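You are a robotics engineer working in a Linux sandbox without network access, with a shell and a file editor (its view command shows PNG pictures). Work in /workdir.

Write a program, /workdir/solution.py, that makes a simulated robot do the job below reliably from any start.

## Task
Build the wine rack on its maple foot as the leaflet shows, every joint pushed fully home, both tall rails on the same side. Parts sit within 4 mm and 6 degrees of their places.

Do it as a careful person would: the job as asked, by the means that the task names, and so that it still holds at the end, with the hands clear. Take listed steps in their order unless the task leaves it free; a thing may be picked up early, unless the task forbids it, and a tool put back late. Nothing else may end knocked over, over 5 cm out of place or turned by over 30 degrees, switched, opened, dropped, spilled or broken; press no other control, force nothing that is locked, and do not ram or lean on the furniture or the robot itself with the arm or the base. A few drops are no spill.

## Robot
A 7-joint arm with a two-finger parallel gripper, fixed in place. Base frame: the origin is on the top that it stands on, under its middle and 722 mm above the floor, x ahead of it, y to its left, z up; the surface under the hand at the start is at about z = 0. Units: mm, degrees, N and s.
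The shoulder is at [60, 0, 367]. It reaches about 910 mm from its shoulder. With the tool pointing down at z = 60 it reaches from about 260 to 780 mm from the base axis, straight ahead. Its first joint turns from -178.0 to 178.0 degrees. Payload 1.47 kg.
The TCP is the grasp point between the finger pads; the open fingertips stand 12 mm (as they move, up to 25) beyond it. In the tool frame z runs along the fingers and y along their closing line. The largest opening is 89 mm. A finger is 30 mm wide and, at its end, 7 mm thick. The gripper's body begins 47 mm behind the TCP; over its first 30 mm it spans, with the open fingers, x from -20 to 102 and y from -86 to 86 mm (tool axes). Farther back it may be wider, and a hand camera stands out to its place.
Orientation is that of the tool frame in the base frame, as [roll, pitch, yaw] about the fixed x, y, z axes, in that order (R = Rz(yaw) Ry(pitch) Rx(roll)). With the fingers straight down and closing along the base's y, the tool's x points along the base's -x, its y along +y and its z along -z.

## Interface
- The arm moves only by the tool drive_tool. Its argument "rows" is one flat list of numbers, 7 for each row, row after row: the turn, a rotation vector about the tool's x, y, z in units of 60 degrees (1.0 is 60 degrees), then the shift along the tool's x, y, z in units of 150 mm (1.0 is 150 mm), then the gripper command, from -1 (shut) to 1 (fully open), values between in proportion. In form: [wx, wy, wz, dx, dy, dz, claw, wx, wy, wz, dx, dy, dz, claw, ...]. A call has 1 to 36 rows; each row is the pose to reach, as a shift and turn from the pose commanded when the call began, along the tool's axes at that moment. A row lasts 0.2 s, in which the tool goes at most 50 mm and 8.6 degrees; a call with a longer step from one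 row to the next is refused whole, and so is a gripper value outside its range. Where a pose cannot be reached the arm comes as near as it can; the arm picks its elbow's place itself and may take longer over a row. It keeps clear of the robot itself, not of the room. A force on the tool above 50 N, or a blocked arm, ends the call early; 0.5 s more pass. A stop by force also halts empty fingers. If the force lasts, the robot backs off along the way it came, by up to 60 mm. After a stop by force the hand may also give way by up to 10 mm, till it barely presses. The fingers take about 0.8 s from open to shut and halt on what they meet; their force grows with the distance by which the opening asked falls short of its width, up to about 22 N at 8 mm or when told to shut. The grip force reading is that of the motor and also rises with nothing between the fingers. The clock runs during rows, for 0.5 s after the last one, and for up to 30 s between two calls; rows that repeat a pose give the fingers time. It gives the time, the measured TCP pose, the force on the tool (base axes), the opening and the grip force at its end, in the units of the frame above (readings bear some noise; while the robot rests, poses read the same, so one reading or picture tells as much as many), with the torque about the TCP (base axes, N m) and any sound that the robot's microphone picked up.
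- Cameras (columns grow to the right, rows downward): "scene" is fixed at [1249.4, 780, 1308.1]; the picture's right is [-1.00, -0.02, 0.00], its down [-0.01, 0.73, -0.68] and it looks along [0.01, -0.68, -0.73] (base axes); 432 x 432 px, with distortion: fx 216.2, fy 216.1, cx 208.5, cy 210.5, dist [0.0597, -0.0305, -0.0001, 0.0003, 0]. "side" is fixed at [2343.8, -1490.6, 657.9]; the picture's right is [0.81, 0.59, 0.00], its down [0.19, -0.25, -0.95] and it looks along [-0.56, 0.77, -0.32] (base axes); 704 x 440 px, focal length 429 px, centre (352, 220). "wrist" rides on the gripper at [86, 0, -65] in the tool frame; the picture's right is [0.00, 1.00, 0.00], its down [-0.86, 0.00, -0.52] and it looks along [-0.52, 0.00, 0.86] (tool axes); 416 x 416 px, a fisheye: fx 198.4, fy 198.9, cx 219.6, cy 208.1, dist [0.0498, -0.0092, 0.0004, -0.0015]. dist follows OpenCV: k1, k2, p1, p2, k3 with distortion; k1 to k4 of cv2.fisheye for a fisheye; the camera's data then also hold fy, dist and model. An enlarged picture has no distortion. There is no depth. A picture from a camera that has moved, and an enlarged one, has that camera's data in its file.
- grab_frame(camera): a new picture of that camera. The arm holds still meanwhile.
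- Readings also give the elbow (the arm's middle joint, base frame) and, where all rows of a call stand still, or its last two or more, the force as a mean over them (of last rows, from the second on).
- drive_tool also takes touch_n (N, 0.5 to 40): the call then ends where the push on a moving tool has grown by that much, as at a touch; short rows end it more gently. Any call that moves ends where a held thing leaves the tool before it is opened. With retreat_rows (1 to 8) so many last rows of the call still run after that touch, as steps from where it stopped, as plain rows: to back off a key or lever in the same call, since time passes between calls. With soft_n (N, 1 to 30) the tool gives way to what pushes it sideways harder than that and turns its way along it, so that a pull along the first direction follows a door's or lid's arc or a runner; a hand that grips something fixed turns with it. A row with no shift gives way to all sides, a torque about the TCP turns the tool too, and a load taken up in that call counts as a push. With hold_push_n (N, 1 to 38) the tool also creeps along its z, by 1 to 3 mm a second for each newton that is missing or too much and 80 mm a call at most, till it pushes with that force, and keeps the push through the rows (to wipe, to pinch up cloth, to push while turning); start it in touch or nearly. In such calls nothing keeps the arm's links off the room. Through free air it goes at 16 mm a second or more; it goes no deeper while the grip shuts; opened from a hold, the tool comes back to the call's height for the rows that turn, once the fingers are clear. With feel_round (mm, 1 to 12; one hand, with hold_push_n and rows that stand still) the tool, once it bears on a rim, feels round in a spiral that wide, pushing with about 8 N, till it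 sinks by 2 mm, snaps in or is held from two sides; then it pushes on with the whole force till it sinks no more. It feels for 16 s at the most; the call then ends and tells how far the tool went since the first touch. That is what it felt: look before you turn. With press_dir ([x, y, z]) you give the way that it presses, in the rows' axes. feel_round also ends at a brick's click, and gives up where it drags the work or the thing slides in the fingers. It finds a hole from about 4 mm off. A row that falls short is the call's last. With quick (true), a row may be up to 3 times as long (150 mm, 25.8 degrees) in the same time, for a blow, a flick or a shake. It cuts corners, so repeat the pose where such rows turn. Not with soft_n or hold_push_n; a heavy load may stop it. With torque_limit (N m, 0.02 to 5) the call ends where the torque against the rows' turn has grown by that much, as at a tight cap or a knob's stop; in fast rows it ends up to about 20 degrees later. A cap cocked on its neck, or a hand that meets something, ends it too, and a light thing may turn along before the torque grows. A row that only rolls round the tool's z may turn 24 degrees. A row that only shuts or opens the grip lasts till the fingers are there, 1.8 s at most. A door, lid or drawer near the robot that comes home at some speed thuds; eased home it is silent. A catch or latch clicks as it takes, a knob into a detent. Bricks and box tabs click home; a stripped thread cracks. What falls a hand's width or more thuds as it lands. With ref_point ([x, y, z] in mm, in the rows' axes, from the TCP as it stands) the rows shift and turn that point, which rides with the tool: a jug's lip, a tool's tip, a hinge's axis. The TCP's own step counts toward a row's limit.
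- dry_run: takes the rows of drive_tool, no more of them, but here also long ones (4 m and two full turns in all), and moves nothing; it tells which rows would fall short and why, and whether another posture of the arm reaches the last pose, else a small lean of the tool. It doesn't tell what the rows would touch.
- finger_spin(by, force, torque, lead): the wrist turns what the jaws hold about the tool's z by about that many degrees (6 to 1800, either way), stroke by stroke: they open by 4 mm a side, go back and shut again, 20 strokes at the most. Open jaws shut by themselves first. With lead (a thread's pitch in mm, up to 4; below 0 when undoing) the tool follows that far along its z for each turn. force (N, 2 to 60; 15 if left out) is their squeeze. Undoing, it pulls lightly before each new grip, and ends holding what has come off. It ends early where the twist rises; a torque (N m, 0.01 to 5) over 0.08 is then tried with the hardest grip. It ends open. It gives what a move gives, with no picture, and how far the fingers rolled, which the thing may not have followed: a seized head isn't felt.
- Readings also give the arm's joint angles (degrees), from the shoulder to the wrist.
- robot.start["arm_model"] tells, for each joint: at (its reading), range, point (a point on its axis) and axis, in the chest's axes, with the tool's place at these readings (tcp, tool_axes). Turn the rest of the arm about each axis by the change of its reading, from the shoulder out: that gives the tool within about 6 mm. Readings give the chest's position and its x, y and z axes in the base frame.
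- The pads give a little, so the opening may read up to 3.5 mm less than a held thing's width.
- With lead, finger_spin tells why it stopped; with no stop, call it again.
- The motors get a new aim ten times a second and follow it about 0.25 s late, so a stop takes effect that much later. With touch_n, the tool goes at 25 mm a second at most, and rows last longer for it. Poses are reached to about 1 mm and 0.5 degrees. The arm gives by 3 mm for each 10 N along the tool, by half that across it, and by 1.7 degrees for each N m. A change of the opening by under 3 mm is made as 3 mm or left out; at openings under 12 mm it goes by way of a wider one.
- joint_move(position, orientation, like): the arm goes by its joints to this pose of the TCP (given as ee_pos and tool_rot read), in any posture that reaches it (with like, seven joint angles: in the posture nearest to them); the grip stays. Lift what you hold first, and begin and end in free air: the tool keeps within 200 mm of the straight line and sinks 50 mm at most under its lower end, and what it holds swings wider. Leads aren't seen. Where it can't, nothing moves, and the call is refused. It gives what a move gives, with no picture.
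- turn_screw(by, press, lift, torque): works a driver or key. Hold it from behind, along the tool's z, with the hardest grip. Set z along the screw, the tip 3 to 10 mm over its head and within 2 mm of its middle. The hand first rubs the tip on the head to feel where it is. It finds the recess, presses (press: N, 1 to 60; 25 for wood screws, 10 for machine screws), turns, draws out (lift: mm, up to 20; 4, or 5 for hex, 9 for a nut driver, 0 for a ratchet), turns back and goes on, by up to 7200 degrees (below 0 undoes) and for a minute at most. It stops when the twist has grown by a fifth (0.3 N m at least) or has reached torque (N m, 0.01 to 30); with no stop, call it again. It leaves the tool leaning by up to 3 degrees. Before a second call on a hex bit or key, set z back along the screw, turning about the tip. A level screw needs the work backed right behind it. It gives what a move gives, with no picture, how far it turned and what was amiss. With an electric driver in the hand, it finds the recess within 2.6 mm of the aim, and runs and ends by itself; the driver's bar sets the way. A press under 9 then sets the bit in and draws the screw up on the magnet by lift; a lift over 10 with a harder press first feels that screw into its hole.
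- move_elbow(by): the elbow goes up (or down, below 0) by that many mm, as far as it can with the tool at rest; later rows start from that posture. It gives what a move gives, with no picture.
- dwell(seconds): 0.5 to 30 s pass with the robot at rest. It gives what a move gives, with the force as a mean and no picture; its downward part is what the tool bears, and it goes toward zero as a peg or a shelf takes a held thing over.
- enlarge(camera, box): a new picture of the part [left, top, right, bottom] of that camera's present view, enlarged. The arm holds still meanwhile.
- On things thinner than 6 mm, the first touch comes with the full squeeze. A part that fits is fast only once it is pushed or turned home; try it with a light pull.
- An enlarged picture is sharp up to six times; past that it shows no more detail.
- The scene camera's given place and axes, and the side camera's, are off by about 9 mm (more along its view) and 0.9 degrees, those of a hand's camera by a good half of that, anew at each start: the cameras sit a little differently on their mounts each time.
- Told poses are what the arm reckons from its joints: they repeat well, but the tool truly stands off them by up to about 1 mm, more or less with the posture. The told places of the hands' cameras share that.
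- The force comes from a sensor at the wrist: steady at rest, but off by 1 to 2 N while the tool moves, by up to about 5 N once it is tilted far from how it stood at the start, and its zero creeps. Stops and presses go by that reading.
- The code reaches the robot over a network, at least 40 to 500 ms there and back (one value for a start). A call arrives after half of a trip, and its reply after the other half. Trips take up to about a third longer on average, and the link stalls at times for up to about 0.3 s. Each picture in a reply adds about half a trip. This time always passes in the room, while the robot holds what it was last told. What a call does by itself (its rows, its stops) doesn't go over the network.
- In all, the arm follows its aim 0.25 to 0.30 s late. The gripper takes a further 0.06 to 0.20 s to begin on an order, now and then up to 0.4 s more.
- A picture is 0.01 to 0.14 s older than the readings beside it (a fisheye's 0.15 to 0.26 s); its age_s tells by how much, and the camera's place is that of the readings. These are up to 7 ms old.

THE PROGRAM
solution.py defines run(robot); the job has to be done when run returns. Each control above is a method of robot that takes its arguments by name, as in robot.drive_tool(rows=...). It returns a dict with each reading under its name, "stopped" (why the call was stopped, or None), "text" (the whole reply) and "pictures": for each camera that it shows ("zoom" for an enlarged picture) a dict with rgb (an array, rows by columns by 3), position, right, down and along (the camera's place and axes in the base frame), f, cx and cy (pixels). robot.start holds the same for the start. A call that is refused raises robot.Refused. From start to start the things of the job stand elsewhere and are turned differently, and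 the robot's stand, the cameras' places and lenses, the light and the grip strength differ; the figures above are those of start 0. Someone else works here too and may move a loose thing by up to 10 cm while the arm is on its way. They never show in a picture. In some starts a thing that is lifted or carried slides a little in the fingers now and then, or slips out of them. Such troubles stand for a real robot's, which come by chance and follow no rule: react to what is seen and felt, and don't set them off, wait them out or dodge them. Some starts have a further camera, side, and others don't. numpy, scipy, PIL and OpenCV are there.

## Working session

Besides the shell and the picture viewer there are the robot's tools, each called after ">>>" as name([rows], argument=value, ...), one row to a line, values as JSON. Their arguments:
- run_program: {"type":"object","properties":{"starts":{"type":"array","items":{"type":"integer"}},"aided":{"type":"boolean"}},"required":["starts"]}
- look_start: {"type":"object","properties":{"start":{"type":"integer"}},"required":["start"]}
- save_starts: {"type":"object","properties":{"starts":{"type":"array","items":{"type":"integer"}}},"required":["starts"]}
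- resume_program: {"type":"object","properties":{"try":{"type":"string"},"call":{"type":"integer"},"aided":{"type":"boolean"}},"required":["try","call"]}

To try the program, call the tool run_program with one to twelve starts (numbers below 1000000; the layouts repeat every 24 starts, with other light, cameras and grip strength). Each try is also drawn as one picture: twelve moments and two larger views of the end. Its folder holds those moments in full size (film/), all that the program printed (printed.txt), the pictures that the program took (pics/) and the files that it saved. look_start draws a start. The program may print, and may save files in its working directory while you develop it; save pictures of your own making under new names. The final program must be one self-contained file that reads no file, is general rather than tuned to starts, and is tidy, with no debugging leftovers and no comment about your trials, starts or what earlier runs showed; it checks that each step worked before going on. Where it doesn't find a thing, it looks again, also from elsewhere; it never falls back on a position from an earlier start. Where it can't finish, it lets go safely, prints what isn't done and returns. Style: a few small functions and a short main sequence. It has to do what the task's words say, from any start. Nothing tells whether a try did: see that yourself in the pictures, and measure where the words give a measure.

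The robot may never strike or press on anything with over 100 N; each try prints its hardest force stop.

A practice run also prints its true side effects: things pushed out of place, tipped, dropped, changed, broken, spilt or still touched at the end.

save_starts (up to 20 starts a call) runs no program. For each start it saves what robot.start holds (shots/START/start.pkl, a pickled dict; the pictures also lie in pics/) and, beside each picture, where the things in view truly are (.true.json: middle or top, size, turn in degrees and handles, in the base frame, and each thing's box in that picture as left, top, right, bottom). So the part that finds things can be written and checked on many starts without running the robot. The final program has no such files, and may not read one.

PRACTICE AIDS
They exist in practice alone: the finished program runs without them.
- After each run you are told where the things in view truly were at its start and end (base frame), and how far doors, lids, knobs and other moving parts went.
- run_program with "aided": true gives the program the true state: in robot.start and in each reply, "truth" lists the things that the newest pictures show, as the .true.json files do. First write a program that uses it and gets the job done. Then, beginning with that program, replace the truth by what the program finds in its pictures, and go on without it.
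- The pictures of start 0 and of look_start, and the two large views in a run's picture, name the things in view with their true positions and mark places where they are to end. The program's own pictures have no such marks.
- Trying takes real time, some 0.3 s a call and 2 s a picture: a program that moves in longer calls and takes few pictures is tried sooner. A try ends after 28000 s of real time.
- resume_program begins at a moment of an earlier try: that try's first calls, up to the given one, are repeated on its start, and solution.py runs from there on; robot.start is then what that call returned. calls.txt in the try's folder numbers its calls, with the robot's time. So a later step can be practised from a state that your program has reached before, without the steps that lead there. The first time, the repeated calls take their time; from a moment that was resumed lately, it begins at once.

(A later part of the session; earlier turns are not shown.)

View /workdir/runs/099_start5024/film.png

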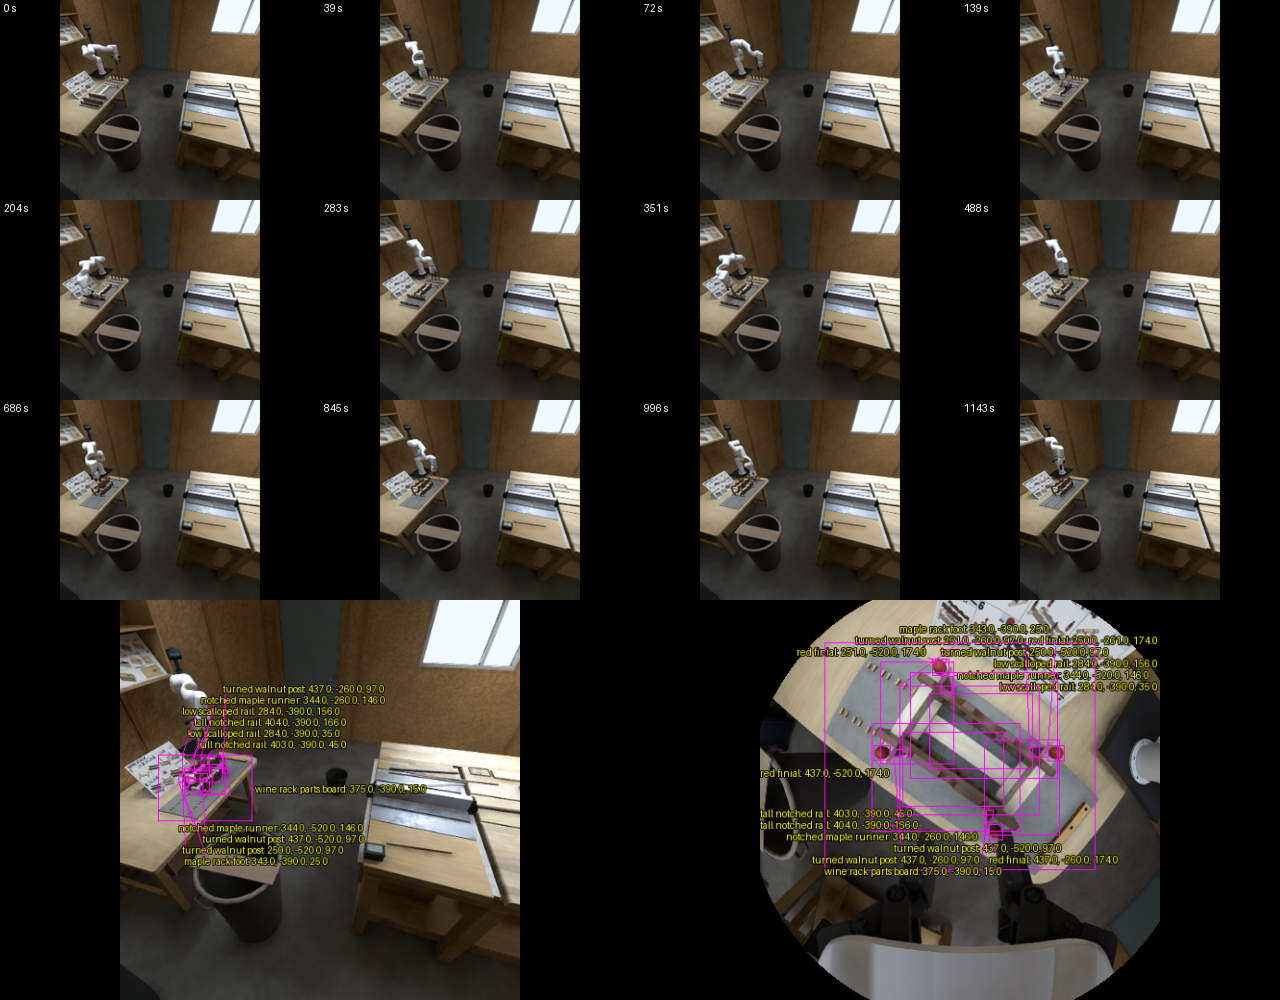

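>>> run_program(starts=[5028,5029,5030,5031,5032,5033,5034,5035,5036,5037,5038,5039])

```text
start 5028: the program ran to its end; ended at 755 s after 496 calls; force stops 0; side effects: none; picture: runs/100_start5028/film.png
truly, at the start (base frame, mm): tall notched rail middle [375.0, -535.0, 45.0], turned 180.0 degrees; low scalloped rail middle [375.0, -591.0, 35.0], turned 180.0 degrees; notched maple runner middle [375.0, -150.0, 25.0], turned 90.0 degrees; tall notched rail middle [375.0, -647.0, 45.0], turned 180.0 degrees; low scalloped rail middle [375.0, -703.0, 35.0], turned 180.0 degrees; notched maple runner middle [375.0, -93.0, 25.0], turned 90.0 degrees; turned walnut post middle [480.0, 28.0, 89.0], turned 90.0 degrees; red finial middle [236.0, -111.0, 27.0], turned -15.0 degrees; turned walnut post middle [410.0, 28.0, 89.0], turned 90.0 degrees; red finial middle [216.0, -51.0, 27.0], turned -80.0 degrees; turned walnut post middle [340.0, 28.0, 89.0], turned 90.0 degrees; red finial middle [317.0, -17.0, 27.0], turned -134.0 degrees; turned walnut post middle [270.0, 28.0, 89.0], turned 90.0 degrees; red finial middle [260.0, -47.0, 27.0], turned -175.0 degrees
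truly, at the end (base frame, mm): tall notched rail middle [403.0, -339.0, 45.0], turned 90.0 degrees; low scalloped rail middle [284.0, -339.0, 35.0], turned 90.0 degrees; notched maple runner middle [344.0, -468.0, 146.0], turned 90.0 degrees; tall notched rail middle [404.0, -338.0, 166.0], turned 90.0 degrees; low scalloped rail middle [284.0, -338.0, 156.0], turned -90.0 degrees; notched maple runner middle [344.0, -208.0, 146.0], turned 90.0 degrees; turned walnut post middle [437.0, -468.0, 97.0], turned 53.0 degrees; red finial middle [437.0, -468.0, 174.0], turned -16.0 degrees; turned walnut post middle [437.0, -208.0, 97.0], turned 60.0 degrees; red finial middle [252.0, -208.0, 174.0], turned -96.0 degrees; turned walnut post middle [251.0, -468.0, 97.0], turned 14.0 degrees; red finial middle [437.0, -208.0, 174.0], turned -149.0 degrees; turned walnut post middle [251.0, -208.0, 97.0], turned 30.0 degrees; red finial middle [250.0, -468.0, 174.0], turned 168.0 degrees; maple rack foot middle [343.0, -338.0, 25.0], turned 90.0 degrees; wine rack parts board middle [375.0, -340.0, 15.0], turned 90.0 degrees
The rack is built.

start 5029: the program ran to its end; ended at 773 s after 577 calls; force stops 0; side effects: none; picture: runs/100_start5029/film.png
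truly, at the start (base frame, mm): tall notched rail middle [375.0, -585.0, 45.0], turned 180.0 degrees; low scalloped rail middle [375.0, -641.0, 35.0], turned 180.0 degrees; notched maple runner middle [375.0, -200.0, 25.0], turned 90.0 degrees; tall notched rail middle [375.0, -697.0, 45.0], turned 180.0 degrees; low scalloped rail middle [389.0, -767.0, 37.0], turned -9.0 degrees; notched maple runner middle [375.0, -143.0, 25.0], turned 90.0 degrees; turned walnut post middle [480.0, -22.0, 89.0], turned 90.0 degrees; red finial middle [295.0, -100.0, 27.0], turned 92.0 degrees; turned walnut post middle [410.0, -22.0, 89.0], turned 90.0 degrees; red finial middle [383.0, -65.0, 27.0], turned -59.0 degrees; turned walnut post middle [340.0, -22.0, 89.0], turned 90.0 degrees; red finial middle [185.0, 20.0, 12.0], turned -91.0 degrees; turned walnut post middle [270.0, -22.0, 89.0], turned 90.0 degrees; red finial middle [492.0, -252.0, 27.0], turned 5.0 degrees; maple rack foot middle [345.0, -390.0, 25.0], turned 90.0 degrees; wine rack parts board middle [375.0, -390.0, 15.0], turned 90.0 degrees
truly, at the end (base frame, mm): tall notched rail middle [402.0, -387.0, 45.0], turned 90.0 degrees; low scalloped rail middle [282.0, -387.0, 35.0], turned 90.0 degrees; notched maple runner middle [341.0, -517.0, 146.0], turned 90.0 degrees; tall notched rail middle [402.0, -387.0, 166.0], turned -90.0 degrees; low scalloped rail middle [282.0, -387.0, 156.0], turned 90.0 degrees; notched maple runner middle [343.0, -257.0, 146.0], turned 90.0 degrees; turned walnut post middle [434.0, -518.0, 97.0], turned 32.0 degrees; red finial middle [248.0, -516.0, 174.0], turned 90.0 degrees; turned walnut post middle [436.0, -258.0, 97.0], turned 60.0 degrees; red finial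 middle [436.0, -257.0, 174.0], turned 3.0 degrees; turned walnut post middle [249.0, -516.0, 97.0], turned 9.0 degrees; red finial middle [250.0, -257.0, 174.0], turned 119.0 degrees; turned walnut post middle [250.0, -256.0, 97.0], turned 44.0 degrees; red finial middle [435.0, -517.0, 174.0], turned 6.0 degrees; maple rack foot middle [342.0, -387.0, 25.0], turned 90.0 degrees; wine rack parts board middle [374.0, -389.0, 15.0], turned 90.0 degrees
The rack is built.

start 5030: the program ran to its end; ended at 773 s after 543 calls; force stops 0; side effects: none; picture: runs/100_start5030/film.png
truly, at the start (base frame, mm): tall notched rail middle [375.0, -585.0, 45.0], turned 180.0 degrees; low scalloped rail middle [375.0, -641.0, 35.0], turned 180.0 degrees; notched maple runner middle [375.0, -200.0, 25.0], turned 90.0 degrees; tall notched rail middle [375.0, -697.0, 45.0], turned 180.0 degrees; low scalloped rail middle [375.0, -753.0, 35.0], turned 180.0 degrees; notched maple runner middle [375.0, -143.0, 25.0], turned 90.0 degrees; turned walnut post middle [480.0, -22.0, 89.0], turned 90.0 degrees; red finial middle [549.0, -238.0, 15.0], turned -154.0 degrees; turned walnut post middle [410.0, -22.0, 89.0], turned 90.0 degrees; red finial middle [549.0, -352.0, 15.0], turned -15.0 degrees; turned walnut post middle [340.0, -22.0, 89.0], turned 90.0 degrees; red finial middle [508.0, -284.0, 27.0], turned -108.0 degrees; turned walnut post middle [270.0, -22.0, 89.0], turned 90.0 degrees; red finial middle [201.0, -234.0, 15.0], turned -66.0 degrees; maple rack foot middle [345.0, -390.0, 25.0], turned 90.0 degrees; wine rack parts board middle [375.0, -390.0, 15.0], turned 90.0 degrees
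truly, at the end (base frame, mm): tall notched rail middle [403.0, -388.0, 45.0], turned 90.0 degrees; low scalloped rail middle [284.0, -389.0, 35.0], turned 90.0 degrees; notched maple runner middle [344.0, -519.0, 146.0], turned 90.0 degrees; tall notched rail middle [404.0, -389.0, 166.0], turned -90.0 degrees; low scalloped rail middle [284.0, -389.0, 156.0], turned -90.0 degrees; notched maple runner middle [344.0, -259.0, 146.0], turned 90.0 degrees; turned walnut post middle [437.0, -519.0, 97.0], turned 31.0 degrees; red finial middle [251.0, -518.0, 174.0], turned -125.0 degrees; turned walnut post middle [437.0, -259.0, 97.0], turned 60.0 degrees; red finial middle [437.0, -519.0, 174.0], turned 146.0 degrees; turned walnut post middle [251.0, -519.0, 97.0], turned 14.0 degrees; red finial middle [437.0, -259.0, 174.0], turned -90.0 degrees; turned walnut post middle [251.0, -259.0, 97.0], turned 45.0 degrees; red finial middle [250.0, -259.0, 174.0], turned 36.0 degrees; maple rack foot middle [343.0, -388.0, 25.0], turned 90.0 degrees; wine rack parts board middle [375.0, -390.0, 15.0], turned 90.0 degrees
The rack is built.

start 5031: the program ran to its end; ended at 41 s after 31 calls; force stops 0; side effects: none; picture: runs/100_start5031/film.png
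truly, at the start (base frame, mm): tall notched rail middle [679.0, -148.0, 45.0], turned -135.0 degrees; low scalloped rail middle [718.0, -188.0, 35.0], turned -135.0 degrees; notched maple runner middle [406.0, 124.0, 25.0], turned 135.0 degrees; tall notched rail middle [758.0, -228.0, 45.0], turned -135.0 degrees; low scalloped rail middle [798.0, -267.0, 35.0], turned -135.0 degrees; notched maple runner middle [366.0, 164.0, 25.0], turned 135.0 degrees; turned walnut post middle [355.0, 324.0, 89.0], turned 135.0 degrees; red finial middle [197.0, 117.0, 27.0], turned 66.0 degrees; turned walnut post middle [305.0, 274.0, 89.0], turned 135.0 degrees; red finial middle [591.0, 96.0, 27.0], turned -62.0 degrees; turned walnut post middle [256.0, 225.0, 89.0], turned 135.0 degrees; red finial middle [506.0, 224.0, 27.0], turned 150.0 degrees; turned walnut post middle [206.0, 175.0, 89.0], turned 135.0 degrees; red finial middle [306.0, 169.0, 27.0], turned -167.0 degrees; maple rack foot middle [520.0, -32.0, 25.0], turned 135.0 degrees; wine rack parts board middle [541.0, -11.0, 15.0], turned 135.0 degrees
truly, at the end (base frame, mm): tall notched rail middle [679.0, -148.0, 45.0], turned -135.0 degrees; low scalloped rail middle [718.0, -188.0, 35.0], turned -135.0 degrees; notched maple runner middle [406.0, 124.0, 25.0], turned 135.0 degrees; tall notched rail middle [758.0, -228.0, 45.0], turned -135.0 degrees; low scalloped rail middle [798.0, -267.0, 35.0], turned -135.0 degrees; notched maple runner middle [366.0, 164.0, 25.0], turned 135.0 degrees; turned walnut post middle [355.0, 324.0, 89.0], turned 135.0 degrees; red finial middle [197.0, 117.0, 27.0], turned 66.0 degrees; turned walnut post middle [305.0, 274.0, 89.0], turned 135.0 degrees;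 red finial middle [591.0, 96.0, 27.0], turned -62.0 degrees; turned walnut post middle [256.0, 225.0, 89.0], turned 135.0 degrees; red finial middle [506.0, 224.0, 27.0], turned 150.0 degrees; turned walnut post middle [206.0, 175.0, 89.0], turned 135.0 degrees; red finial middle [306.0, 169.0, 27.0], turned -167.0 degrees; maple rack foot middle [520.0, -32.0, 25.0], turned 135.0 degrees; wine rack parts board middle [541.0, -11.0, 15.0], turned 135.0 degrees
Giving up: the foot could not be measured
Not fitted: 2 x tall rail, 2 x low rail, 2 x runner, 4 x post, 4 x finial

start 5032: the program ran to its end; ended at 1067 s after 700 calls; force stops 0; side effects: none; picture: runs/100_start5032/film.png
truly, at the start (base frame, mm): tall notched rail middle [375.0, -585.0, 45.0], turned 180.0 degrees; low scalloped rail middle [375.0, -641.0, 35.0], turned 180.0 degrees; notched maple runner middle [375.0, -200.0, 25.0], turned 90.0 degrees; tall notched rail middle [375.0, -697.0, 45.0], turned 180.0 degrees; low scalloped rail middle [375.0, -753.0, 35.0], turned 180.0 degrees; notched maple runner middle [375.0, -143.0, 25.0], turned 90.0 degrees; turned walnut post middle [480.0, -22.0, 89.0], turned 90.0 degrees; red finial middle [514.0, -117.0, 27.0], turned -68.0 degrees; turned walnut post middle [410.0, -22.0, 89.0], turned 90.0 degrees; red finial middle [190.0, -194.0, 12.0], turned -106.0 degrees; turned walnut post middle [340.0, -22.0, 89.0], turned 90.0 degrees; red finial middle [466.0, -104.0, 27.0], turned 10.0 degrees; turned walnut post middle [270.0, -22.0, 89.0], turned 90.0 degrees; red finial middle [423.0, -76.0, 27.0], turned -153.0 degrees; maple rack foot middle [345.0, -390.0, 25.0], turned 90.0 degrees; wine rack parts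 board middle [375.0, -390.0, 15.0], turned 90.0 degrees
truly, at the end (base frame, mm): tall notched rail middle [405.0, -389.0, 45.0], turned 90.0 degrees; low scalloped rail middle [285.0, -389.0, 35.0], turned 90.0 degrees; notched maple runner middle [345.0, -519.0, 146.0], turned 90.0 degrees; tall notched rail middle [405.0, -389.0, 166.0], turned -90.0 degrees; low scalloped rail middle [285.0, -389.0, 156.0], turned -90.0 degrees; notched maple runner middle [345.0, -259.0, 146.0], turned 90.0 degrees; turned walnut post middle [438.0, -519.0, 97.0], turned 31.0 degrees; red finial middle [437.0, -259.0, 174.0], turned -70.0 degrees; turned walnut post middle [438.0, -259.0, 97.0], turned 59.0 degrees; red finial middle [439.0, -519.0, 174.0], turned 164.0 degrees; turned walnut post middle [252.0, -519.0, 97.0], turned 31.0 degrees; red finial middle [253.0, -519.0, 174.0], turned 11.0 degrees; turned walnut post middle [252.0, -259.0, 97.0], turned 30.0 degrees; red finial middle [252.0, -259.0, 174.0], turned -18.0 degrees; maple rack foot middle [345.0, -389.0, 25.0], turned 90.0 degrees; wine rack parts board middle [375.0, -390.0, 15.0], turned 90.0 degrees
Trying again: the arm was stopped on its way: the held thing left the tool; the commanded pose is now the measured one
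Trying again: the arm was stopped on its way: stopped in row 5: the held thing left the tool; the commanded pose is now the measured one
The rack is built.

start 5033: the program ran to its end; ended at 958 s after 521 calls; force stops 0; side effects: none; picture: runs/100_start5033/film.png
truly, at the start (base frame, mm): tall notched rail middle [375.0, -585.0, 45.0], turned 180.0 degrees; low scalloped rail middle [375.0, -641.0, 35.0], turned 180.0 degrees; notched maple runner middle [375.0, -200.0, 25.0], turned 90.0 degrees; tall notched rail middle [375.0, -697.0, 45.0], turned 180.0 degrees; low scalloped rail middle [375.0, -753.0, 35.0], turned 180.0 degrees; notched maple runner middle [375.0, -143.0, 25.0], turned 90.0 degrees; turned walnut post middle [480.0, -22.0, 89.0], turned 90.0 degrees; red finial middle [513.0, -205.0, 27.0], turned 108.0 degrees; turned walnut post middle [410.0, -22.0, 89.0], turned 90.0 degrees; red finial middle [502.0, -405.0, 27.0], turned 131.0 degrees; turned walnut post middle [340.0, -22.0, 89.0], turned 90.0 degrees; red finial middle [427.0, 34.0, 12.0], turned 169.0 degrees; turned walnut post middle [270.0, -22.0, 89.0], turned 90.0 degrees; red finial middle [237.0, -115.0, 27.0], turned 72.0 degrees; wine rack parts board middle [375.0, -390.0, 15.0], turned 90.0 degrees; maple rack foot middle [345.0, -390.0, 25.0], turned 90.0 degrees
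truly, at the end (base frame, mm): tall notched rail middle [404.0, -388.0, 45.0], turned 90.0 degrees; low scalloped rail middle [284.0, -389.0, 35.0], turned 90.0 degrees; notched maple runner middle [344.0, -519.0, 146.0], turned 90.0 degrees; tall notched rail middle [404.0, -389.0, 166.0], turned -90.0 degrees; low scalloped rail middle [284.0, -389.0, 156.0], turned -90.0 degrees; notched maple runner middle [344.0, -259.0, 146.0], turned 90.0 degrees; turned walnut post middle [437.0, -519.0, 97.0], turned 31.0 degrees; red finial middle [252.0, -519.0, 174.0], turned 125.0 degrees; turned walnut post middle [437.0, -259.0, 97.0], turned 60.0 degrees; red finial middle [437.0, -259.0, 174.0], turned 160.0 degrees; turned walnut post middle [251.0, -519.0, 97.0], turned 12.0 degrees; red finial middle [438.0, -519.0, 174.0], turned 31.0 degrees; turned walnut post middle [251.0, -259.0, 97.0], turned 32.0 degrees; red finial middle [251.0, -259.0, 174.0], turned 76.0 degrees; maple rack foot middle [344.0, -389.0, 25.0], turned 90.0 degrees; wine rack parts board middle [375.0, -390.0, 15.0], turned 90.0 degrees
The rack is built.

start 5034: the program ran to its end; ended at 837 s after 583 calls; force stops 0; side effects: none; picture: runs/100_start5034/film.png
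truly, at the start (base frame, mm): tall notched rail middle [375.0, -585.0, 45.0], turned 180.0 degrees; low scalloped rail middle [375.0, -641.0, 35.0], turned 180.0 degrees; notched maple runner middle [375.0, -200.0, 25.0], turned 90.0 degrees; tall notched rail middle [375.0, -697.0, 45.0], turned 180.0 degrees; low scalloped rail middle [375.0, -753.0, 35.0], turned 180.0 degrees; notched maple runner middle [375.0, -143.0, 25.0], turned 90.0 degrees; turned walnut post middle [480.0, -22.0, 89.0], turned 90.0 degrees; red finial middle [520.0, -179.0, 27.0], turned 78.0 degrees; turned walnut post middle [410.0, -22.0, 89.0], turned 90.0 degrees; red finial middle [534.0, -306.0, 27.0], turned -160.0 degrees; turned walnut post middle [340.0, -22.0, 89.0], turned 90.0 degrees; red finial middle [529.0, -52.0, 27.0], turned -168.0 degrees; turned walnut post middle [270.0, -22.0, 89.0], turned 90.0 degrees; red finial middle [188.0, -101.0, 12.0], turned -118.0 degrees; maple rack foot middle [345.0, -390.0, 25.0], turned 90.0 degrees; wine rack leaflet middle [68.0, -456.0, 133.0], turned 86.0 degrees
truly, at the end (base frame, mm): tall notched rail middle [405.0, -389.0, 45.0], turned 90.0 degrees; low scalloped rail middle [284.0, -388.0, 35.0], turned 90.0 degrees; notched maple runner middle [345.0, -518.0, 146.0], turned 90.0 degrees; tall notched rail middle [405.0, -388.0, 166.0], turned -90.0 degrees; low scalloped rail middle [285.0, -388.0, 156.0], turned -90.0 degrees; notched maple runner middle [345.0, -259.0, 146.0], turned 90.0 degrees; turned walnut post middle [437.0, -519.0, 97.0], turned 32.0 degrees; red finial middle [438.0, -258.0, 174.0], turned 79.0 degrees; turned walnut post middle [438.0, -259.0, 97.0], turned 60.0 degrees; red finial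 middle [438.0, -519.0, 174.0], turned -144.0 degrees; turned walnut post middle [252.0, -518.0, 97.0], turned 14.0 degrees; red finial middle [252.0, -518.0, 174.0], turned 180.0 degrees; turned walnut post middle [252.0, -258.0, 97.0], turned 31.0 degrees; red finial middle [252.0, -259.0, 174.0], turned -157.0 degrees; maple rack foot middle [344.0, -388.0, 25.0], turned 90.0 degrees; wine rack parts board middle [375.0, -390.0, 15.0], turned 90.0 degrees
Trying again: a low rail is not in the fingers
The rack is built.

start 5035: the program ran to its end; ended at 846 s after 542 calls; force stops 0; side effects: none; picture: runs/100_start5035/film.png
truly, at the start (base frame, mm): tall notched rail middle [375.0, -535.0, 45.0], turned 180.0 degrees; low scalloped rail middle [375.0, -591.0, 35.0], turned 180.0 degrees; notched maple runner middle [375.0, -150.0, 25.0], turned 90.0 degrees; tall notched rail middle [375.0, -647.0, 45.0], turned 180.0 degrees; low scalloped rail middle [375.0, -703.0, 35.0], turned 180.0 degrees; notched maple runner middle [554.0, -146.0, 13.0], turned 178.0 degrees; turned walnut post middle [480.0, 28.0, 89.0], turned 90.0 degrees; red finial middle [510.0, -323.0, 27.0], turned -134.0 degrees; turned walnut post middle [410.0, 28.0, 89.0], turned 90.0 degrees; red finial middle [266.0, -86.0, 27.0], turned 87.0 degrees; turned walnut post middle [340.0, 28.0, 89.0], turned 90.0 degrees; red finial middle [450.0, -64.0, 27.0], turned 40.0 degrees; turned walnut post middle [270.0, 28.0, 89.0], turned 90.0 degrees; red finial middle [459.0, -114.0, 27.0], turned 180.0 degrees
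truly, at the end (base frame, mm): tall notched rail middle [405.0, -338.0, 45.0], turned 90.0 degrees; low scalloped rail middle [285.0, -339.0, 35.0], turned 90.0 degrees; notched maple runner middle [345.0, -209.0, 146.0], turned -90.0 degrees; tall notched rail middle [405.0, -338.0, 166.0], turned 90.0 degrees; low scalloped rail middle [285.0, -339.0, 156.0], turned -90.0 degrees; notched maple runner middle [345.0, -469.0, 146.0], turned -90.0 degrees; turned walnut post middle [438.0, -468.0, 97.0], turned 45.0 degrees; red finial middle [438.0, -468.0, 174.0], turned -129.0 degrees; turned walnut post middle [438.0, -208.0, 97.0], turned 60.0 degrees; red finial middle [253.0, -209.0, 174.0], turned 75.0 degrees; turned walnut post middle [252.0, -469.0, 97.0], turned 22.0 degrees; red finial middle [253.0, -469.0, 174.0], turned 47.0 degrees; turned walnut post middle [252.0, -209.0, 97.0], turned 32.0 degrees; red finial middle [438.0, -208.0, 174.0], turned -178.0 degrees; maple rack foot middle [345.0, -338.0, 25.0], turned 90.0 degrees; wine rack parts board middle [375.0, -340.0, 15.0], turned 90.0 degrees
Trying again: a finial is not where it was
The rack is built.

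start 5036: the program ran to its end; ended at 846 s after 580 calls; force stops 0; side effects: none; picture: runs/100_start5036/film.png
truly, at the start (base frame, mm): tall notched rail middle [375.0, -585.0, 45.0], turned 180.0 degrees; low scalloped rail middle [375.0, -641.0, 35.0], turned 180.0 degrees; notched maple runner middle [375.0, -200.0, 25.0], turned 90.0 degrees; tall notched rail middle [375.0, -697.0, 45.0], turned 180.0 degrees; low scalloped rail middle [375.0, -753.0, 35.0], turned 180.0 degrees; notched maple runner middle [430.0, -82.0, 25.0], turned -80.0 degrees; turned walnut post middle [480.0, -22.0, 89.0], turned 90.0 degrees; red finial middle [534.0, -148.0, 27.0], turned 120.0 degrees; turned walnut post middle [410.0, -22.0, 89.0], turned 90.0 degrees; red finial middle [356.0, 24.0, 15.0], turned 0.0 degrees; turned walnut post middle [340.0, -22.0, 89.0], turned 90.0 degrees; red finial middle [532.0, -218.0, 27.0], turned -154.0 degrees; turned walnut post middle [270.0, -22.0, 89.0], turned 90.0 degrees; red finial middle [183.0, -11.0, 12.0], turned -64.0 degrees
truly, at the end (base frame, mm): tall notched rail middle [405.0, -388.0, 45.0], turned 90.0 degrees; low scalloped rail middle [284.0, -388.0, 35.0], turned 90.0 degrees; notched maple runner middle [345.0, -518.0, 146.0], turned 90.0 degrees; tall notched rail middle [405.0, -388.0, 166.0], turned -90.0 degrees; low scalloped rail middle [285.0, -389.0, 156.0], turned -90.0 degrees; notched maple runner middle [345.0, -258.0, 146.0], turned -90.0 degrees; turned walnut post middle [438.0, -518.0, 97.0], turned 31.0 degrees; red finial middle [438.0, -258.0, 174.0], turned 117.0 degrees; turned walnut post middle [437.0, -258.0, 97.0], turned 60.0 degrees; red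 finial middle [252.0, -518.0, 174.0], turned 61.0 degrees; turned walnut post middle [252.0, -519.0, 97.0], turned 13.0 degrees; red finial middle [439.0, -518.0, 174.0], turned -138.0 degrees; turned walnut post middle [251.0, -259.0, 97.0], turned 31.0 degrees; red finial middle [251.0, -259.0, 174.0], turned 76.0 degrees; maple rack foot middle [344.0, -388.0, 25.0], turned 90.0 degrees; wine rack parts board middle [375.0, -390.0, 15.0], turned 90.0 degrees
The rack is built.

start 5037: the program ran to its end; ended at 885 s after 590 calls; force stops 0; side effects: none; picture: runs/100_start5037/film.png
truly, at the start (base frame, mm): tall notched rail middle [375.0, -585.0, 45.0], turned 180.0 degrees; low scalloped rail middle [375.0, -641.0, 35.0], turned 180.0 degrees; notched maple runner middle [375.0, -200.0, 25.0], turned 90.0 degrees; tall notched rail middle [375.0, -697.0, 45.0], turned 180.0 degrees; low scalloped rail middle [375.0, -753.0, 35.0], turned 180.0 degrees; notched maple runner middle [375.0, -143.0, 25.0], turned 90.0 degrees; turned walnut post middle [480.0, -22.0, 89.0], turned 90.0 degrees; red finial middle [221.0, -161.0, 27.0], turned 0.0 degrees; turned walnut post middle [410.0, -22.0, 89.0], turned 90.0 degrees; red finial middle [525.0, -161.0, 27.0], turned -150.0 degrees; turned walnut post middle [340.0, -22.0, 89.0], turned 90.0 degrees; red finial middle [160.0, -110.0, 12.0], turned 165.0 degrees; turned walnut post middle [270.0, -22.0, 89.0], turned 90.0 degrees; red finial middle [344.0, -97.0, 27.0], turned -164.0 degrees; maple rack foot middle [345.0, -390.0, 25.0], turned 90.0 degrees; wine rack leaflet middle [48.0, -410.0, 133.0], turned 94.0 degrees
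truly, at the end (base frame, mm): tall notched rail middle [403.0, -389.0, 45.0], turned 90.0 degrees; low scalloped rail middle [283.0, -388.0, 35.0], turned 90.0 degrees; notched maple runner middle [343.0, -519.0, 146.0], turned 90.0 degrees; tall notched rail middle [403.0, -389.0, 166.0], turned -90.0 degrees; low scalloped rail middle [283.0, -388.0, 156.0], turned -90.0 degrees; notched maple runner middle [344.0, -258.0, 146.0], turned -90.0 degrees; turned walnut post middle [436.0, -519.0, 97.0], turned 32.0 degrees; red finial middle [250.0, -518.0, 174.0], turned -30.0 degrees; turned walnut post middle [437.0, -259.0, 97.0], turned 60.0 degrees; red finial middle [436.0, -519.0, 174.0], turned -150.0 degrees; turned walnut post middle [250.0, -518.0, 97.0], turned 14.0 degrees; red finial middle [251.0, -258.0, 174.0], turned 149.0 degrees; turned walnut post middle [251.0, -258.0, 97.0], turned 31.0 degrees; red finial middle [437.0, -259.0, 174.0], turned -168.0 degrees; maple rack foot middle [343.0, -388.0, 25.0], turned 90.0 degrees; wine rack parts board middle [375.0, -390.0, 15.0], turned 90.0 degrees
Trying again: a runner is not where it was
The rack is built.

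start 5038: the program ran to its end; ended at 872 s after 556 calls; force stops 0; side effects: none; picture: runs/100_start5038/film.png
truly, at the start (base frame, mm): tall notched rail middle [375.0, -585.0, 45.0], turned 180.0 degrees; low scalloped rail middle [375.0, -641.0, 35.0], turned 180.0 degrees; notched maple runner middle [375.0, -200.0, 25.0], turned 90.0 degrees; tall notched rail middle [375.0, -697.0, 45.0], turned 180.0 degrees; low scalloped rail middle [375.0, -753.0, 35.0], turned 180.0 degrees; notched maple runner middle [375.0, -143.0, 25.0], turned 90.0 degrees; turned walnut post middle [480.0, -22.0, 89.0], turned 90.0 degrees; red finial middle [216.0, -102.0, 27.0], turned 173.0 degrees; turned walnut post middle [410.0, -22.0, 89.0], turned 90.0 degrees; turned walnut post middle [340.0, -22.0, 89.0], turned 90.0 degrees; red finial middle [506.0, -245.0, 27.0], turned 87.0 degrees; turned walnut post middle [270.0, -22.0, 89.0], turned 90.0 degrees; red finial middle [421.0, -82.0, 27.0], turned -22.0 degrees; wine rack parts board middle [375.0, -390.0, 15.0], turned 90.0 degrees; maple rack foot middle [345.0, -390.0, 25.0], turned 90.0 degrees
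truly, at the end (base frame, mm): tall notched rail middle [404.0, -389.0, 45.0], turned 90.0 degrees; low scalloped rail middle [284.0, -389.0, 35.0], turned 90.0 degrees; notched maple runner middle [345.0, -519.0, 146.0], turned 90.0 degrees; tall notched rail middle [404.0, -389.0, 166.0], turned -90.0 degrees; low scalloped rail middle [284.0, -389.0, 156.0], turned -90.0 degrees; notched maple runner middle [344.0, -259.0, 146.0], turned 90.0 degrees; turned walnut post middle [438.0, -518.0, 97.0], turned 30.0 degrees; red finial middle [251.0, -259.0, 174.0], turned 1.0 degrees; turned walnut post middle [436.0, -259.0, 97.0], turned 60.0 degrees; red finial middle [438.0, -518.0, 174.0], turned -119.0 degrees; turned walnut post middle [252.0, -520.0, 97.0], turned 31.0 degrees; red finial middle [436.0, -259.0, 174.0], turned 72.0 degrees; turned walnut post middle [250.0, -259.0, 97.0], turned 32.0 degrees; red finial middle [252.0, -519.0, 174.0], turned -28.0 degrees; maple rack foot middle [344.0, -389.0, 25.0], turned 90.0 degrees; wine rack parts board middle [375.0, -390.0, 15.0], turned 90.0 degrees
The rack is built.

start 5039: the program ran to its end; ended at 772 s after 525 calls; force stops 0; side effects: none; picture: runs/100_start5039/film.png
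truly, at the start (base frame, mm): tall notched rail middle [375.0, -535.0, 45.0], turned 180.0 degrees; low scalloped rail middle [375.0, -591.0, 35.0], turned 180.0 degrees; notched maple runner middle [375.0, -150.0, 25.0], turned 90.0 degrees; tall notched rail middle [375.0, -647.0, 45.0], turned 180.0 degrees; low scalloped rail middle [375.0, -703.0, 35.0], turned 180.0 degrees; notched maple runner middle [375.0, -93.0, 25.0], turned 90.0 degrees; turned walnut post middle [480.0, 28.0, 89.0], turned 90.0 degrees; red finial middle [507.0, -227.0, 27.0], turned -144.0 degrees; turned walnut post middle [410.0, 28.0, 89.0], turned 90.0 degrees; red finial middle [189.0, -173.0, 12.0], turned 81.0 degrees; turned walnut post middle [340.0, 28.0, 89.0], turned 90.0 degrees; red finial middle [456.0, -51.0, 27.0], turned -172.0 degrees; turned walnut post middle [270.0, 28.0, 89.0], turned 90.0 degrees; red finial middle [499.0, -23.0, 27.0], turned 48.0 degrees; maple rack foot middle [345.0, -340.0, 25.0], turned 90.0 degrees; wine rack parts board middle [375.0, -340.0, 15.0], turned 90.0 degrees
truly, at the end (base frame, mm): tall notched rail middle [404.0, -339.0, 45.0], turned 90.0 degrees; low scalloped rail middle [284.0, -339.0, 35.0], turned 90.0 degrees; notched maple runner middle [344.0, -469.0, 146.0], turned 90.0 degrees; tall notched rail middle [404.0, -339.0, 166.0], turned 90.0 degrees; low scalloped rail middle [284.0, -339.0, 156.0], turned -90.0 degrees; notched maple runner middle [344.0, -209.0, 146.0], turned 90.0 degrees; turned walnut post middle [437.0, -469.0, 97.0], turned 45.0 degrees; red finial middle [437.0, -209.0, 174.0], turned -142.0 degrees; turned walnut post middle [437.0, -209.0, 97.0], turned 60.0 degrees; red finial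 middle [437.0, -469.0, 174.0], turned 82.0 degrees; turned walnut post middle [251.0, -469.0, 97.0], turned 14.0 degrees; red finial middle [252.0, -469.0, 174.0], turned 176.0 degrees; turned walnut post middle [252.0, -209.0, 97.0], turned 31.0 degrees; red finial middle [252.0, -209.0, 174.0], turned -58.0 degrees; maple rack foot middle [344.0, -339.0, 25.0], turned 90.0 degrees; wine rack parts board middle [375.0, -340.0, 15.0], turned 90.0 degrees
The rack is built.
```

```bash
cd /workdir && ls runs/100_start5031 runs/100_start5031/pics && cat runs/100_start5031/calls.txt | cut -c1-200
```

```text
runs/100_start5031:
calls.txt
film
film.png
pics
printed.txt
solution.py

runs/100_start5031/pics:
000_scene.json
000_scene.png
000_side.json
000_side.png
000_wrist.json
000_wrist.png
002_wrist.json
002_wrist.png
018_wrist.json
018_wrist.png
019_zoom.json
019_zoom.png
020_zoom.json
020_zoom.png
024_wrist.json
024_wrist.png
025_zoom.json
025_zoom.png
026_zoom.json
026_zoom.png
030_wrist.json
030_wrist.png
031_zoom.json
031_zoom.png
032_zoom.json
032_zoom.png
036_wrist.json
036_wrist.png
037_zoom.json
037_zoom.png
038_zoom.json
038_zoom.png
1 1.1 s dwell
2 1.2 s grab_frame
3 6.9 s joint_move
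4 8.1 s joint_move
5 9.3 s joint_move
6 10.3 s joint_move
7 12.2 s joint_move
8 13.7 s joint_move
9 15.2 s joint_move
10 17.4 s joint_move
11 19.1 s joint_move
12 21.5 s joint_move
13 22.6 s dwell
14 22.7 s grab_frame
15 24.1 s enlarge
16 24.3 s enlarge
17 26.9 s joint_move
18 28.0 s dwell
19 28.1 s grab_frame
20 29.5 s enlarge
21 29.6 s enlarge
22 32.7 s joint_move
23 33.8 s dwell
24 34.0 s grab_frame
25 35.3 s enlarge
26 35.4 s enlarge
27 38.0 s joint_move
28 39.1 s dwell
29 39.2 s grab_frame
30 40.6 s enlarge
31 40.8 s enlarge
```

```bash
cd /workdir && python -c "
import cv2,numpy as np
d='runs/100_start5031/pics/'
rows=[]
for n in (18,24,30,36):
    ims=[cv2.imread(d+'%03d_wrist.png'%n),cv2.imread(d+'%03d_zoom.png'%(n+1)),cv2.imread(d+'%03d_zoom.png'%(n+2))]
    print([i.shape for i in ims])
    rows.append(np.vstack([cv2.resize(i,(416,416)) for i in ims]))
cv2.imwrite('dev/cal5031.png',np.hstack(rows))
"; cat runs/100_start5031/pics/018_wrist.json; cat runs/100_start5031/pics/019_zoom.json; ls dev
```

```text
[(416, 416, 3), (416, 416, 3), (416, 416, 3)]
[(416, 416, 3), (416, 416, 3), (416, 416, 3)]
[(416, 416, 3), (416, 416, 3), (416, 416, 3)]
[(416, 416, 3), (416, 416, 3), (416, 416, 3)]
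{"position": [549.2, -83.3, 280.6], "right": [-0.9936, -0.113, -0.0034], "down": [-0.0984, 0.85, 0.5176], "along": [-0.0556, 0.5146, -0.8556], "f": 198.4, "cx": 219.6, "cy": 208.1, "fy": 198.9, "dist": [0.0498, -0.0092, 0.0004, -0.0015], "model": "fisheye", "age_s": 0.225}{"position": [549.2, -83.4, 280.6], "right": [-0.9936, -0.113, -0.0034], "down": [-0.0984, 0.85, 0.5176], "along": [-0.0556, 0.5146, -0.8556], "f": 172.6, "cx": 370.0, "cy": 370.0, "age_s": 0.216}a.py
base.py
cal5031.png
cam.py
chaos.py
ck.py
dbg.py
e1.py
e10.py
e11.py
e12.py
e13.py
e14.py
e15.py
e16.py
e17.py
e18.py
e19.py
e2.py
e20.py
e3.py
e4.py
e5.py
e6.py
e7.py
e8.py
e9.py
fake.py
final.py
leaflets.json
lg.sh
lib.py
mk.sh
mont.py
mount2.npy
old
p0_geometry.py
p1_robot.py
p2_shapes.py
p3_vision.py
p4_bench.py
p5_survey.py
p6_handling.py
p7_work.py
p9_debug.py
rs.sh
s1.py
s2.py
s3.py
s4.py
s5.py
s6.py
sm.sh
st.py
sub.py
t1.py
t10.py
t11.py
t12.py
t13.py
t14.py
t15.py
t16.py
t17.py
t18.py
t19.py
t2.py
t20.py
t21.py
t22.py
t23.py
t24.py
t25.py
t26.py
t27.py
t28.py
t29.py
t3.py
t30.py
t31.py
t32.py
t33.py
t34.py
t35.py
t36.py
t37.py
t38.py
t39.py
t4.py
t40.py
t41.py
t42.py
t43.py
t44.py
t45.py
t46.py
t47.py
t48.py
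t49.py
t5.py
t50.py
t51.py
t52.py
t53.py
t54.py
t55.py
t56.py
t57.py
t58.py
t59.py
t6.py
t60.py
t61.py
t62.py
t63.py
t64.py
t65.py
t66.py
t67.py
t68.py
t69.py
t7.py
t70.py
t71.py
t72.py
t73.py
t74.py
t8.py
t9.py
t_ik.py
```

View /workdir/dev/cal5031.png

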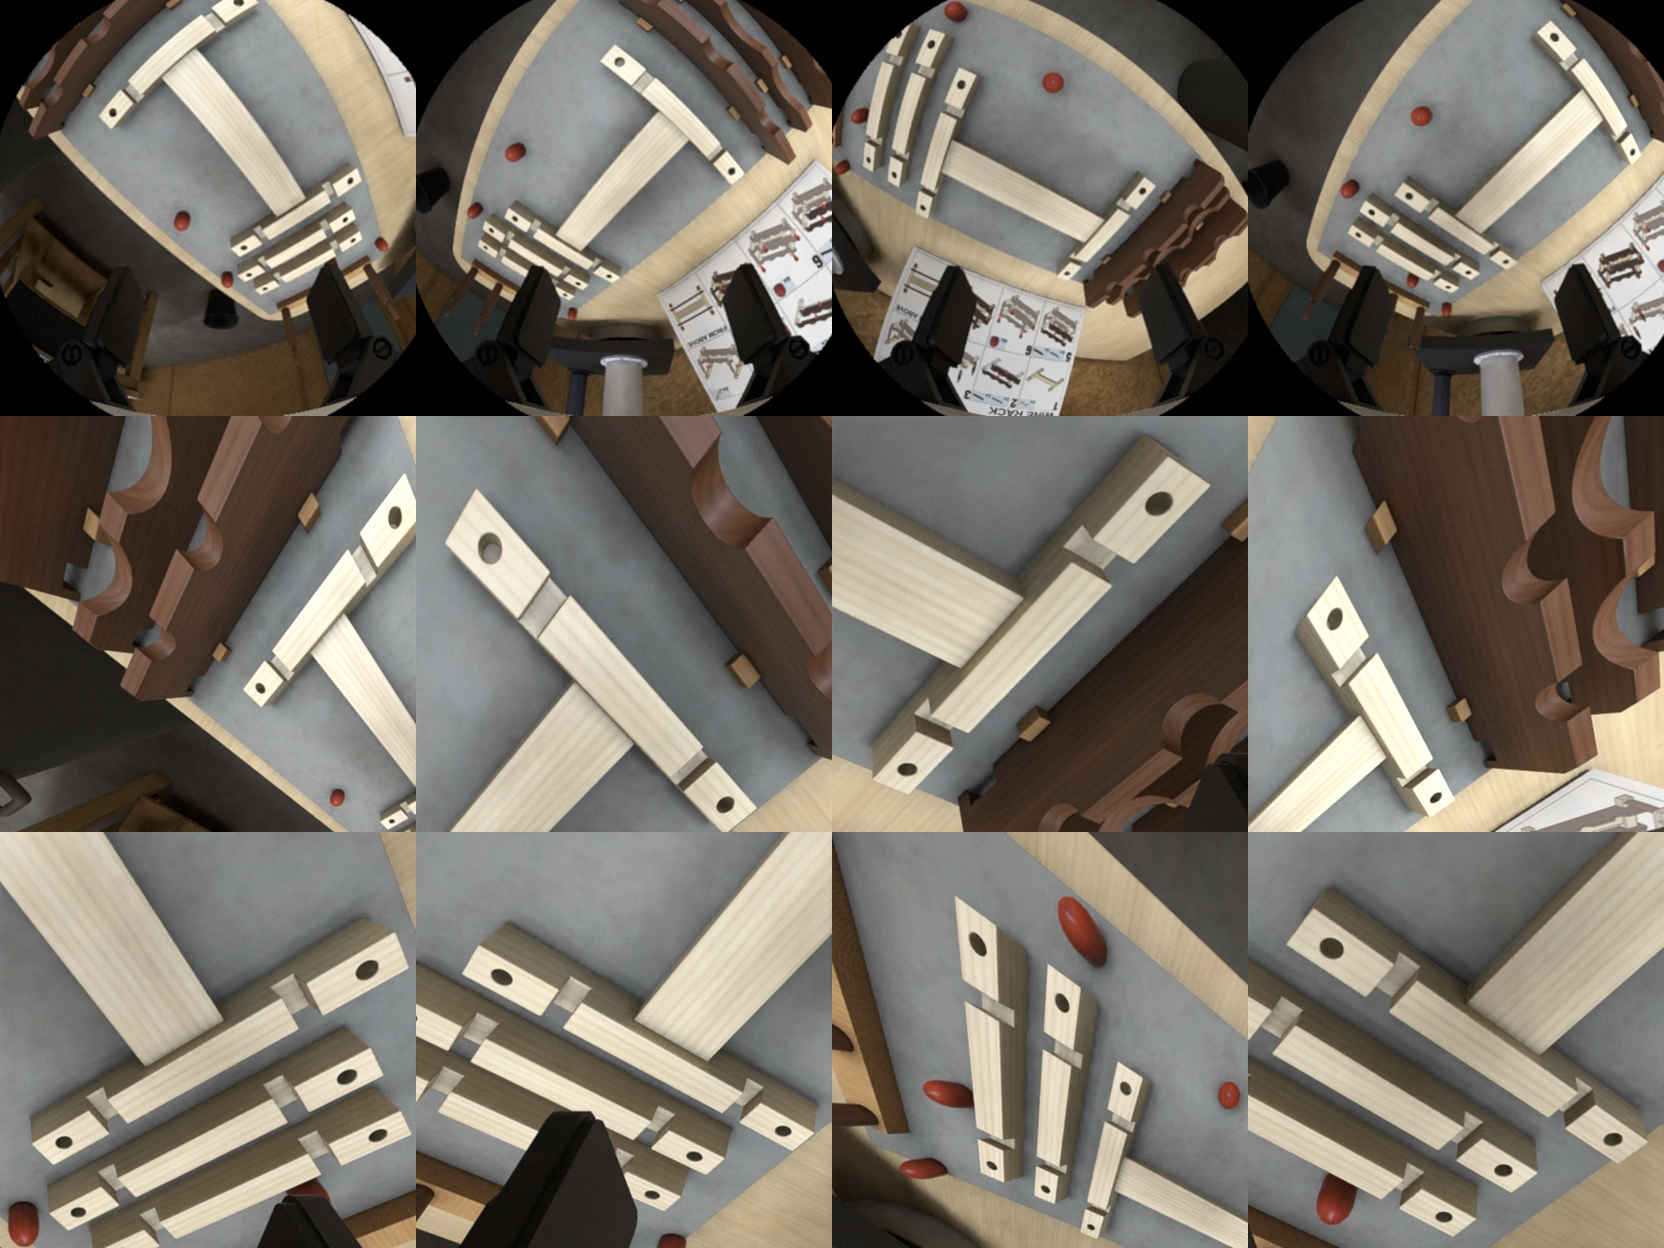

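```bash
cd /workdir && cat dev/p9_debug.py | head -60; cat dev/mk.sh; cat dev/fake.py | head -60; grep -n "DEBUG" dev/p4_bench.py
```

```text
import pickle as _pk, io as _io  # DEBUG
np.set_printoptions(precision=2, suppress=True, linewidth=220)  # DEBUG
def log(*a):  # DEBUG
    with open("log.txt", "a") as f: print(*[round(x, 2) if isinstance(x, float) else x for x in a], file=f)  # DEBUG
_G = dict(TALL=TALL, LOW=LOW, RUNNER=RUNNER, FOOT=FOOT, POST=POST, FINIAL=FINIAL, BAR=BAR, UNSEEN=UNSEEN, Part=Part, Slot=Slot, View=View, Hold=Hold, Access=Access)  # DEBUG
class _P(_pk.Pickler):  # DEBUG
    def persistent_id(s, o): return next((k for k, v in _G.items() if v is o), None)  # DEBUG
class _U(_pk.Unpickler):  # DEBUG
    def persistent_load(s, k): return _G[k]  # DEBUG
_view, _count = Eye.view, [-1]  # DEBUG
def _counted(self, picture):  # DEBUG
    v = _view(self, picture); v.n = _count[0]; _count[0] += 1; v.tool = self.hand.pose; v.told = told_pose(picture); return v  # DEBUG
Eye.view = _counted  # DEBUG
def save(b, tag, **more):  # DEBUG
    if "views" in more: more["views"] = [{**vars(v), "image": None} for v in more["views"]]  # DEBUG
    d = dict(bench={k: v for k, v in vars(b).items() if k not in ("hand", "eye")}, mount=b.eye.mount, place=b.eye.place, aim=b.hand.aim, claw=b.hand.claw, shelf=b.hand.arm.shelf, more=more)  # DEBUG
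    with open(f"{b.hand.state['time']:06.1f}_{tag}.pkl", "wb") as f: _P(f).dump(d)  # DEBUG
def upgrade(b):  # DEBUG
    if 'slots' in vars(b): s = b.slots or sum(leaflet_steps(b.foot), []); b.steps = [s[:2], s[2:6], s[6:8], s[8:10], s[10:]]; del b.slots  # DEBUG
def load(robot, path):  # DEBUG
    d = _U(open(path, "rb")).load(); robot.start["pictures"] = robot.grab_frame(camera="wrist")["pictures"]; b = Bench(robot)  # DEBUG
    vars(b).update(d["bench"]); b.swings = SWINGS; upgrade(b); b.eye.mount, b.eye.place, b.hand.aim, b.hand.claw, b.hand.arm.shelf = d["mount"], d["place"], d["aim"], d["claw"], d["shelf"]  # DEBUG
    b.eye.fixtures = moved_boxes(b.site, [BOARD] + HOLDERS); b.leaflet = b.leaflet or moved_boxes(b.site, BEHIND_BOARD)  # DEBUG
    return b, d["more"]  # DEBUG

_KEYS = {"stopped", "time", "ee_pos", "tool_rot", "ft_force", "moment", "grip_width", "finger_force", "joint angles", "elbow", "chest position", "chest axes", "text", "pictures", "arm_model", "stops so far", "truth", "mean force", "joints allow a turn about the tool's z of"}  # DEBUG
def _watch(self, name, value):  # DEBUG
    object.__setattr__(self, name, value)  # DEBUG
    if name == "state" and (odd := {k: v for k, v in value.items() if k not in _KEYS and not k.startswith("stopped in row")}): log("NOTE", value["time"], np.round(value["joint angles"]), str(odd)[:150])  # DEBUG
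Hand.__setattr__ = _watch  # DEBUG
#!/bin/bash
# usage: mk.sh extra.py  -> solution.py = library + extra
cd /workdir; cat dev/p[0-9]_*.py > dev/lib.py; cat dev/lib.py "$@" > solution.py
from s1 import *
import lib
lib.log=lambda *a: print(*[round(x, 2) if isinstance(x, float) else x for x in a])
class FakeRobot:
    def __init__(s,n): s.start=pickle.load(open(f'/workdir/shots/{n%24}/start.pkl','rb'))
    def dwell(s,**k): return s.start
    def grab_frame(s,**k): return s.start
def fake(n,site):
    b=Bench(FakeRobot(n)); b.set_site(site); put(b,next(p for p in b.viewpoints(apply(site,[100,100,0])) if b.hand.arm.posture(p) is not None)); return b
def put(b,p,w=None,s=0):
    b.hand.aim=p; b.hand.state=dict(b.hand.state,ee_pos=p[:3,3],tool_rot=Rotation.from_matrix(p[:3,:3]).as_euler('xyz',degrees=True),grip_width=w or 40); b.hand.state['joint angles']=b.hand.arm.posture(p,s)
145:            log("back away", way)  # DEBUG
198:        log("foot", (tilt, spin), pose[:3, 3], support)  # DEBUG
245:        log("sighting", between(guess, pose), support)  # DEBUG
258:    log("mount", fit.x[:6], "foot", foot(fit.x)[:3, 3], heading(foot(fit.x)[:3, 0]), "worst", np.abs(fit.fun).max())  # DEBUG
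```

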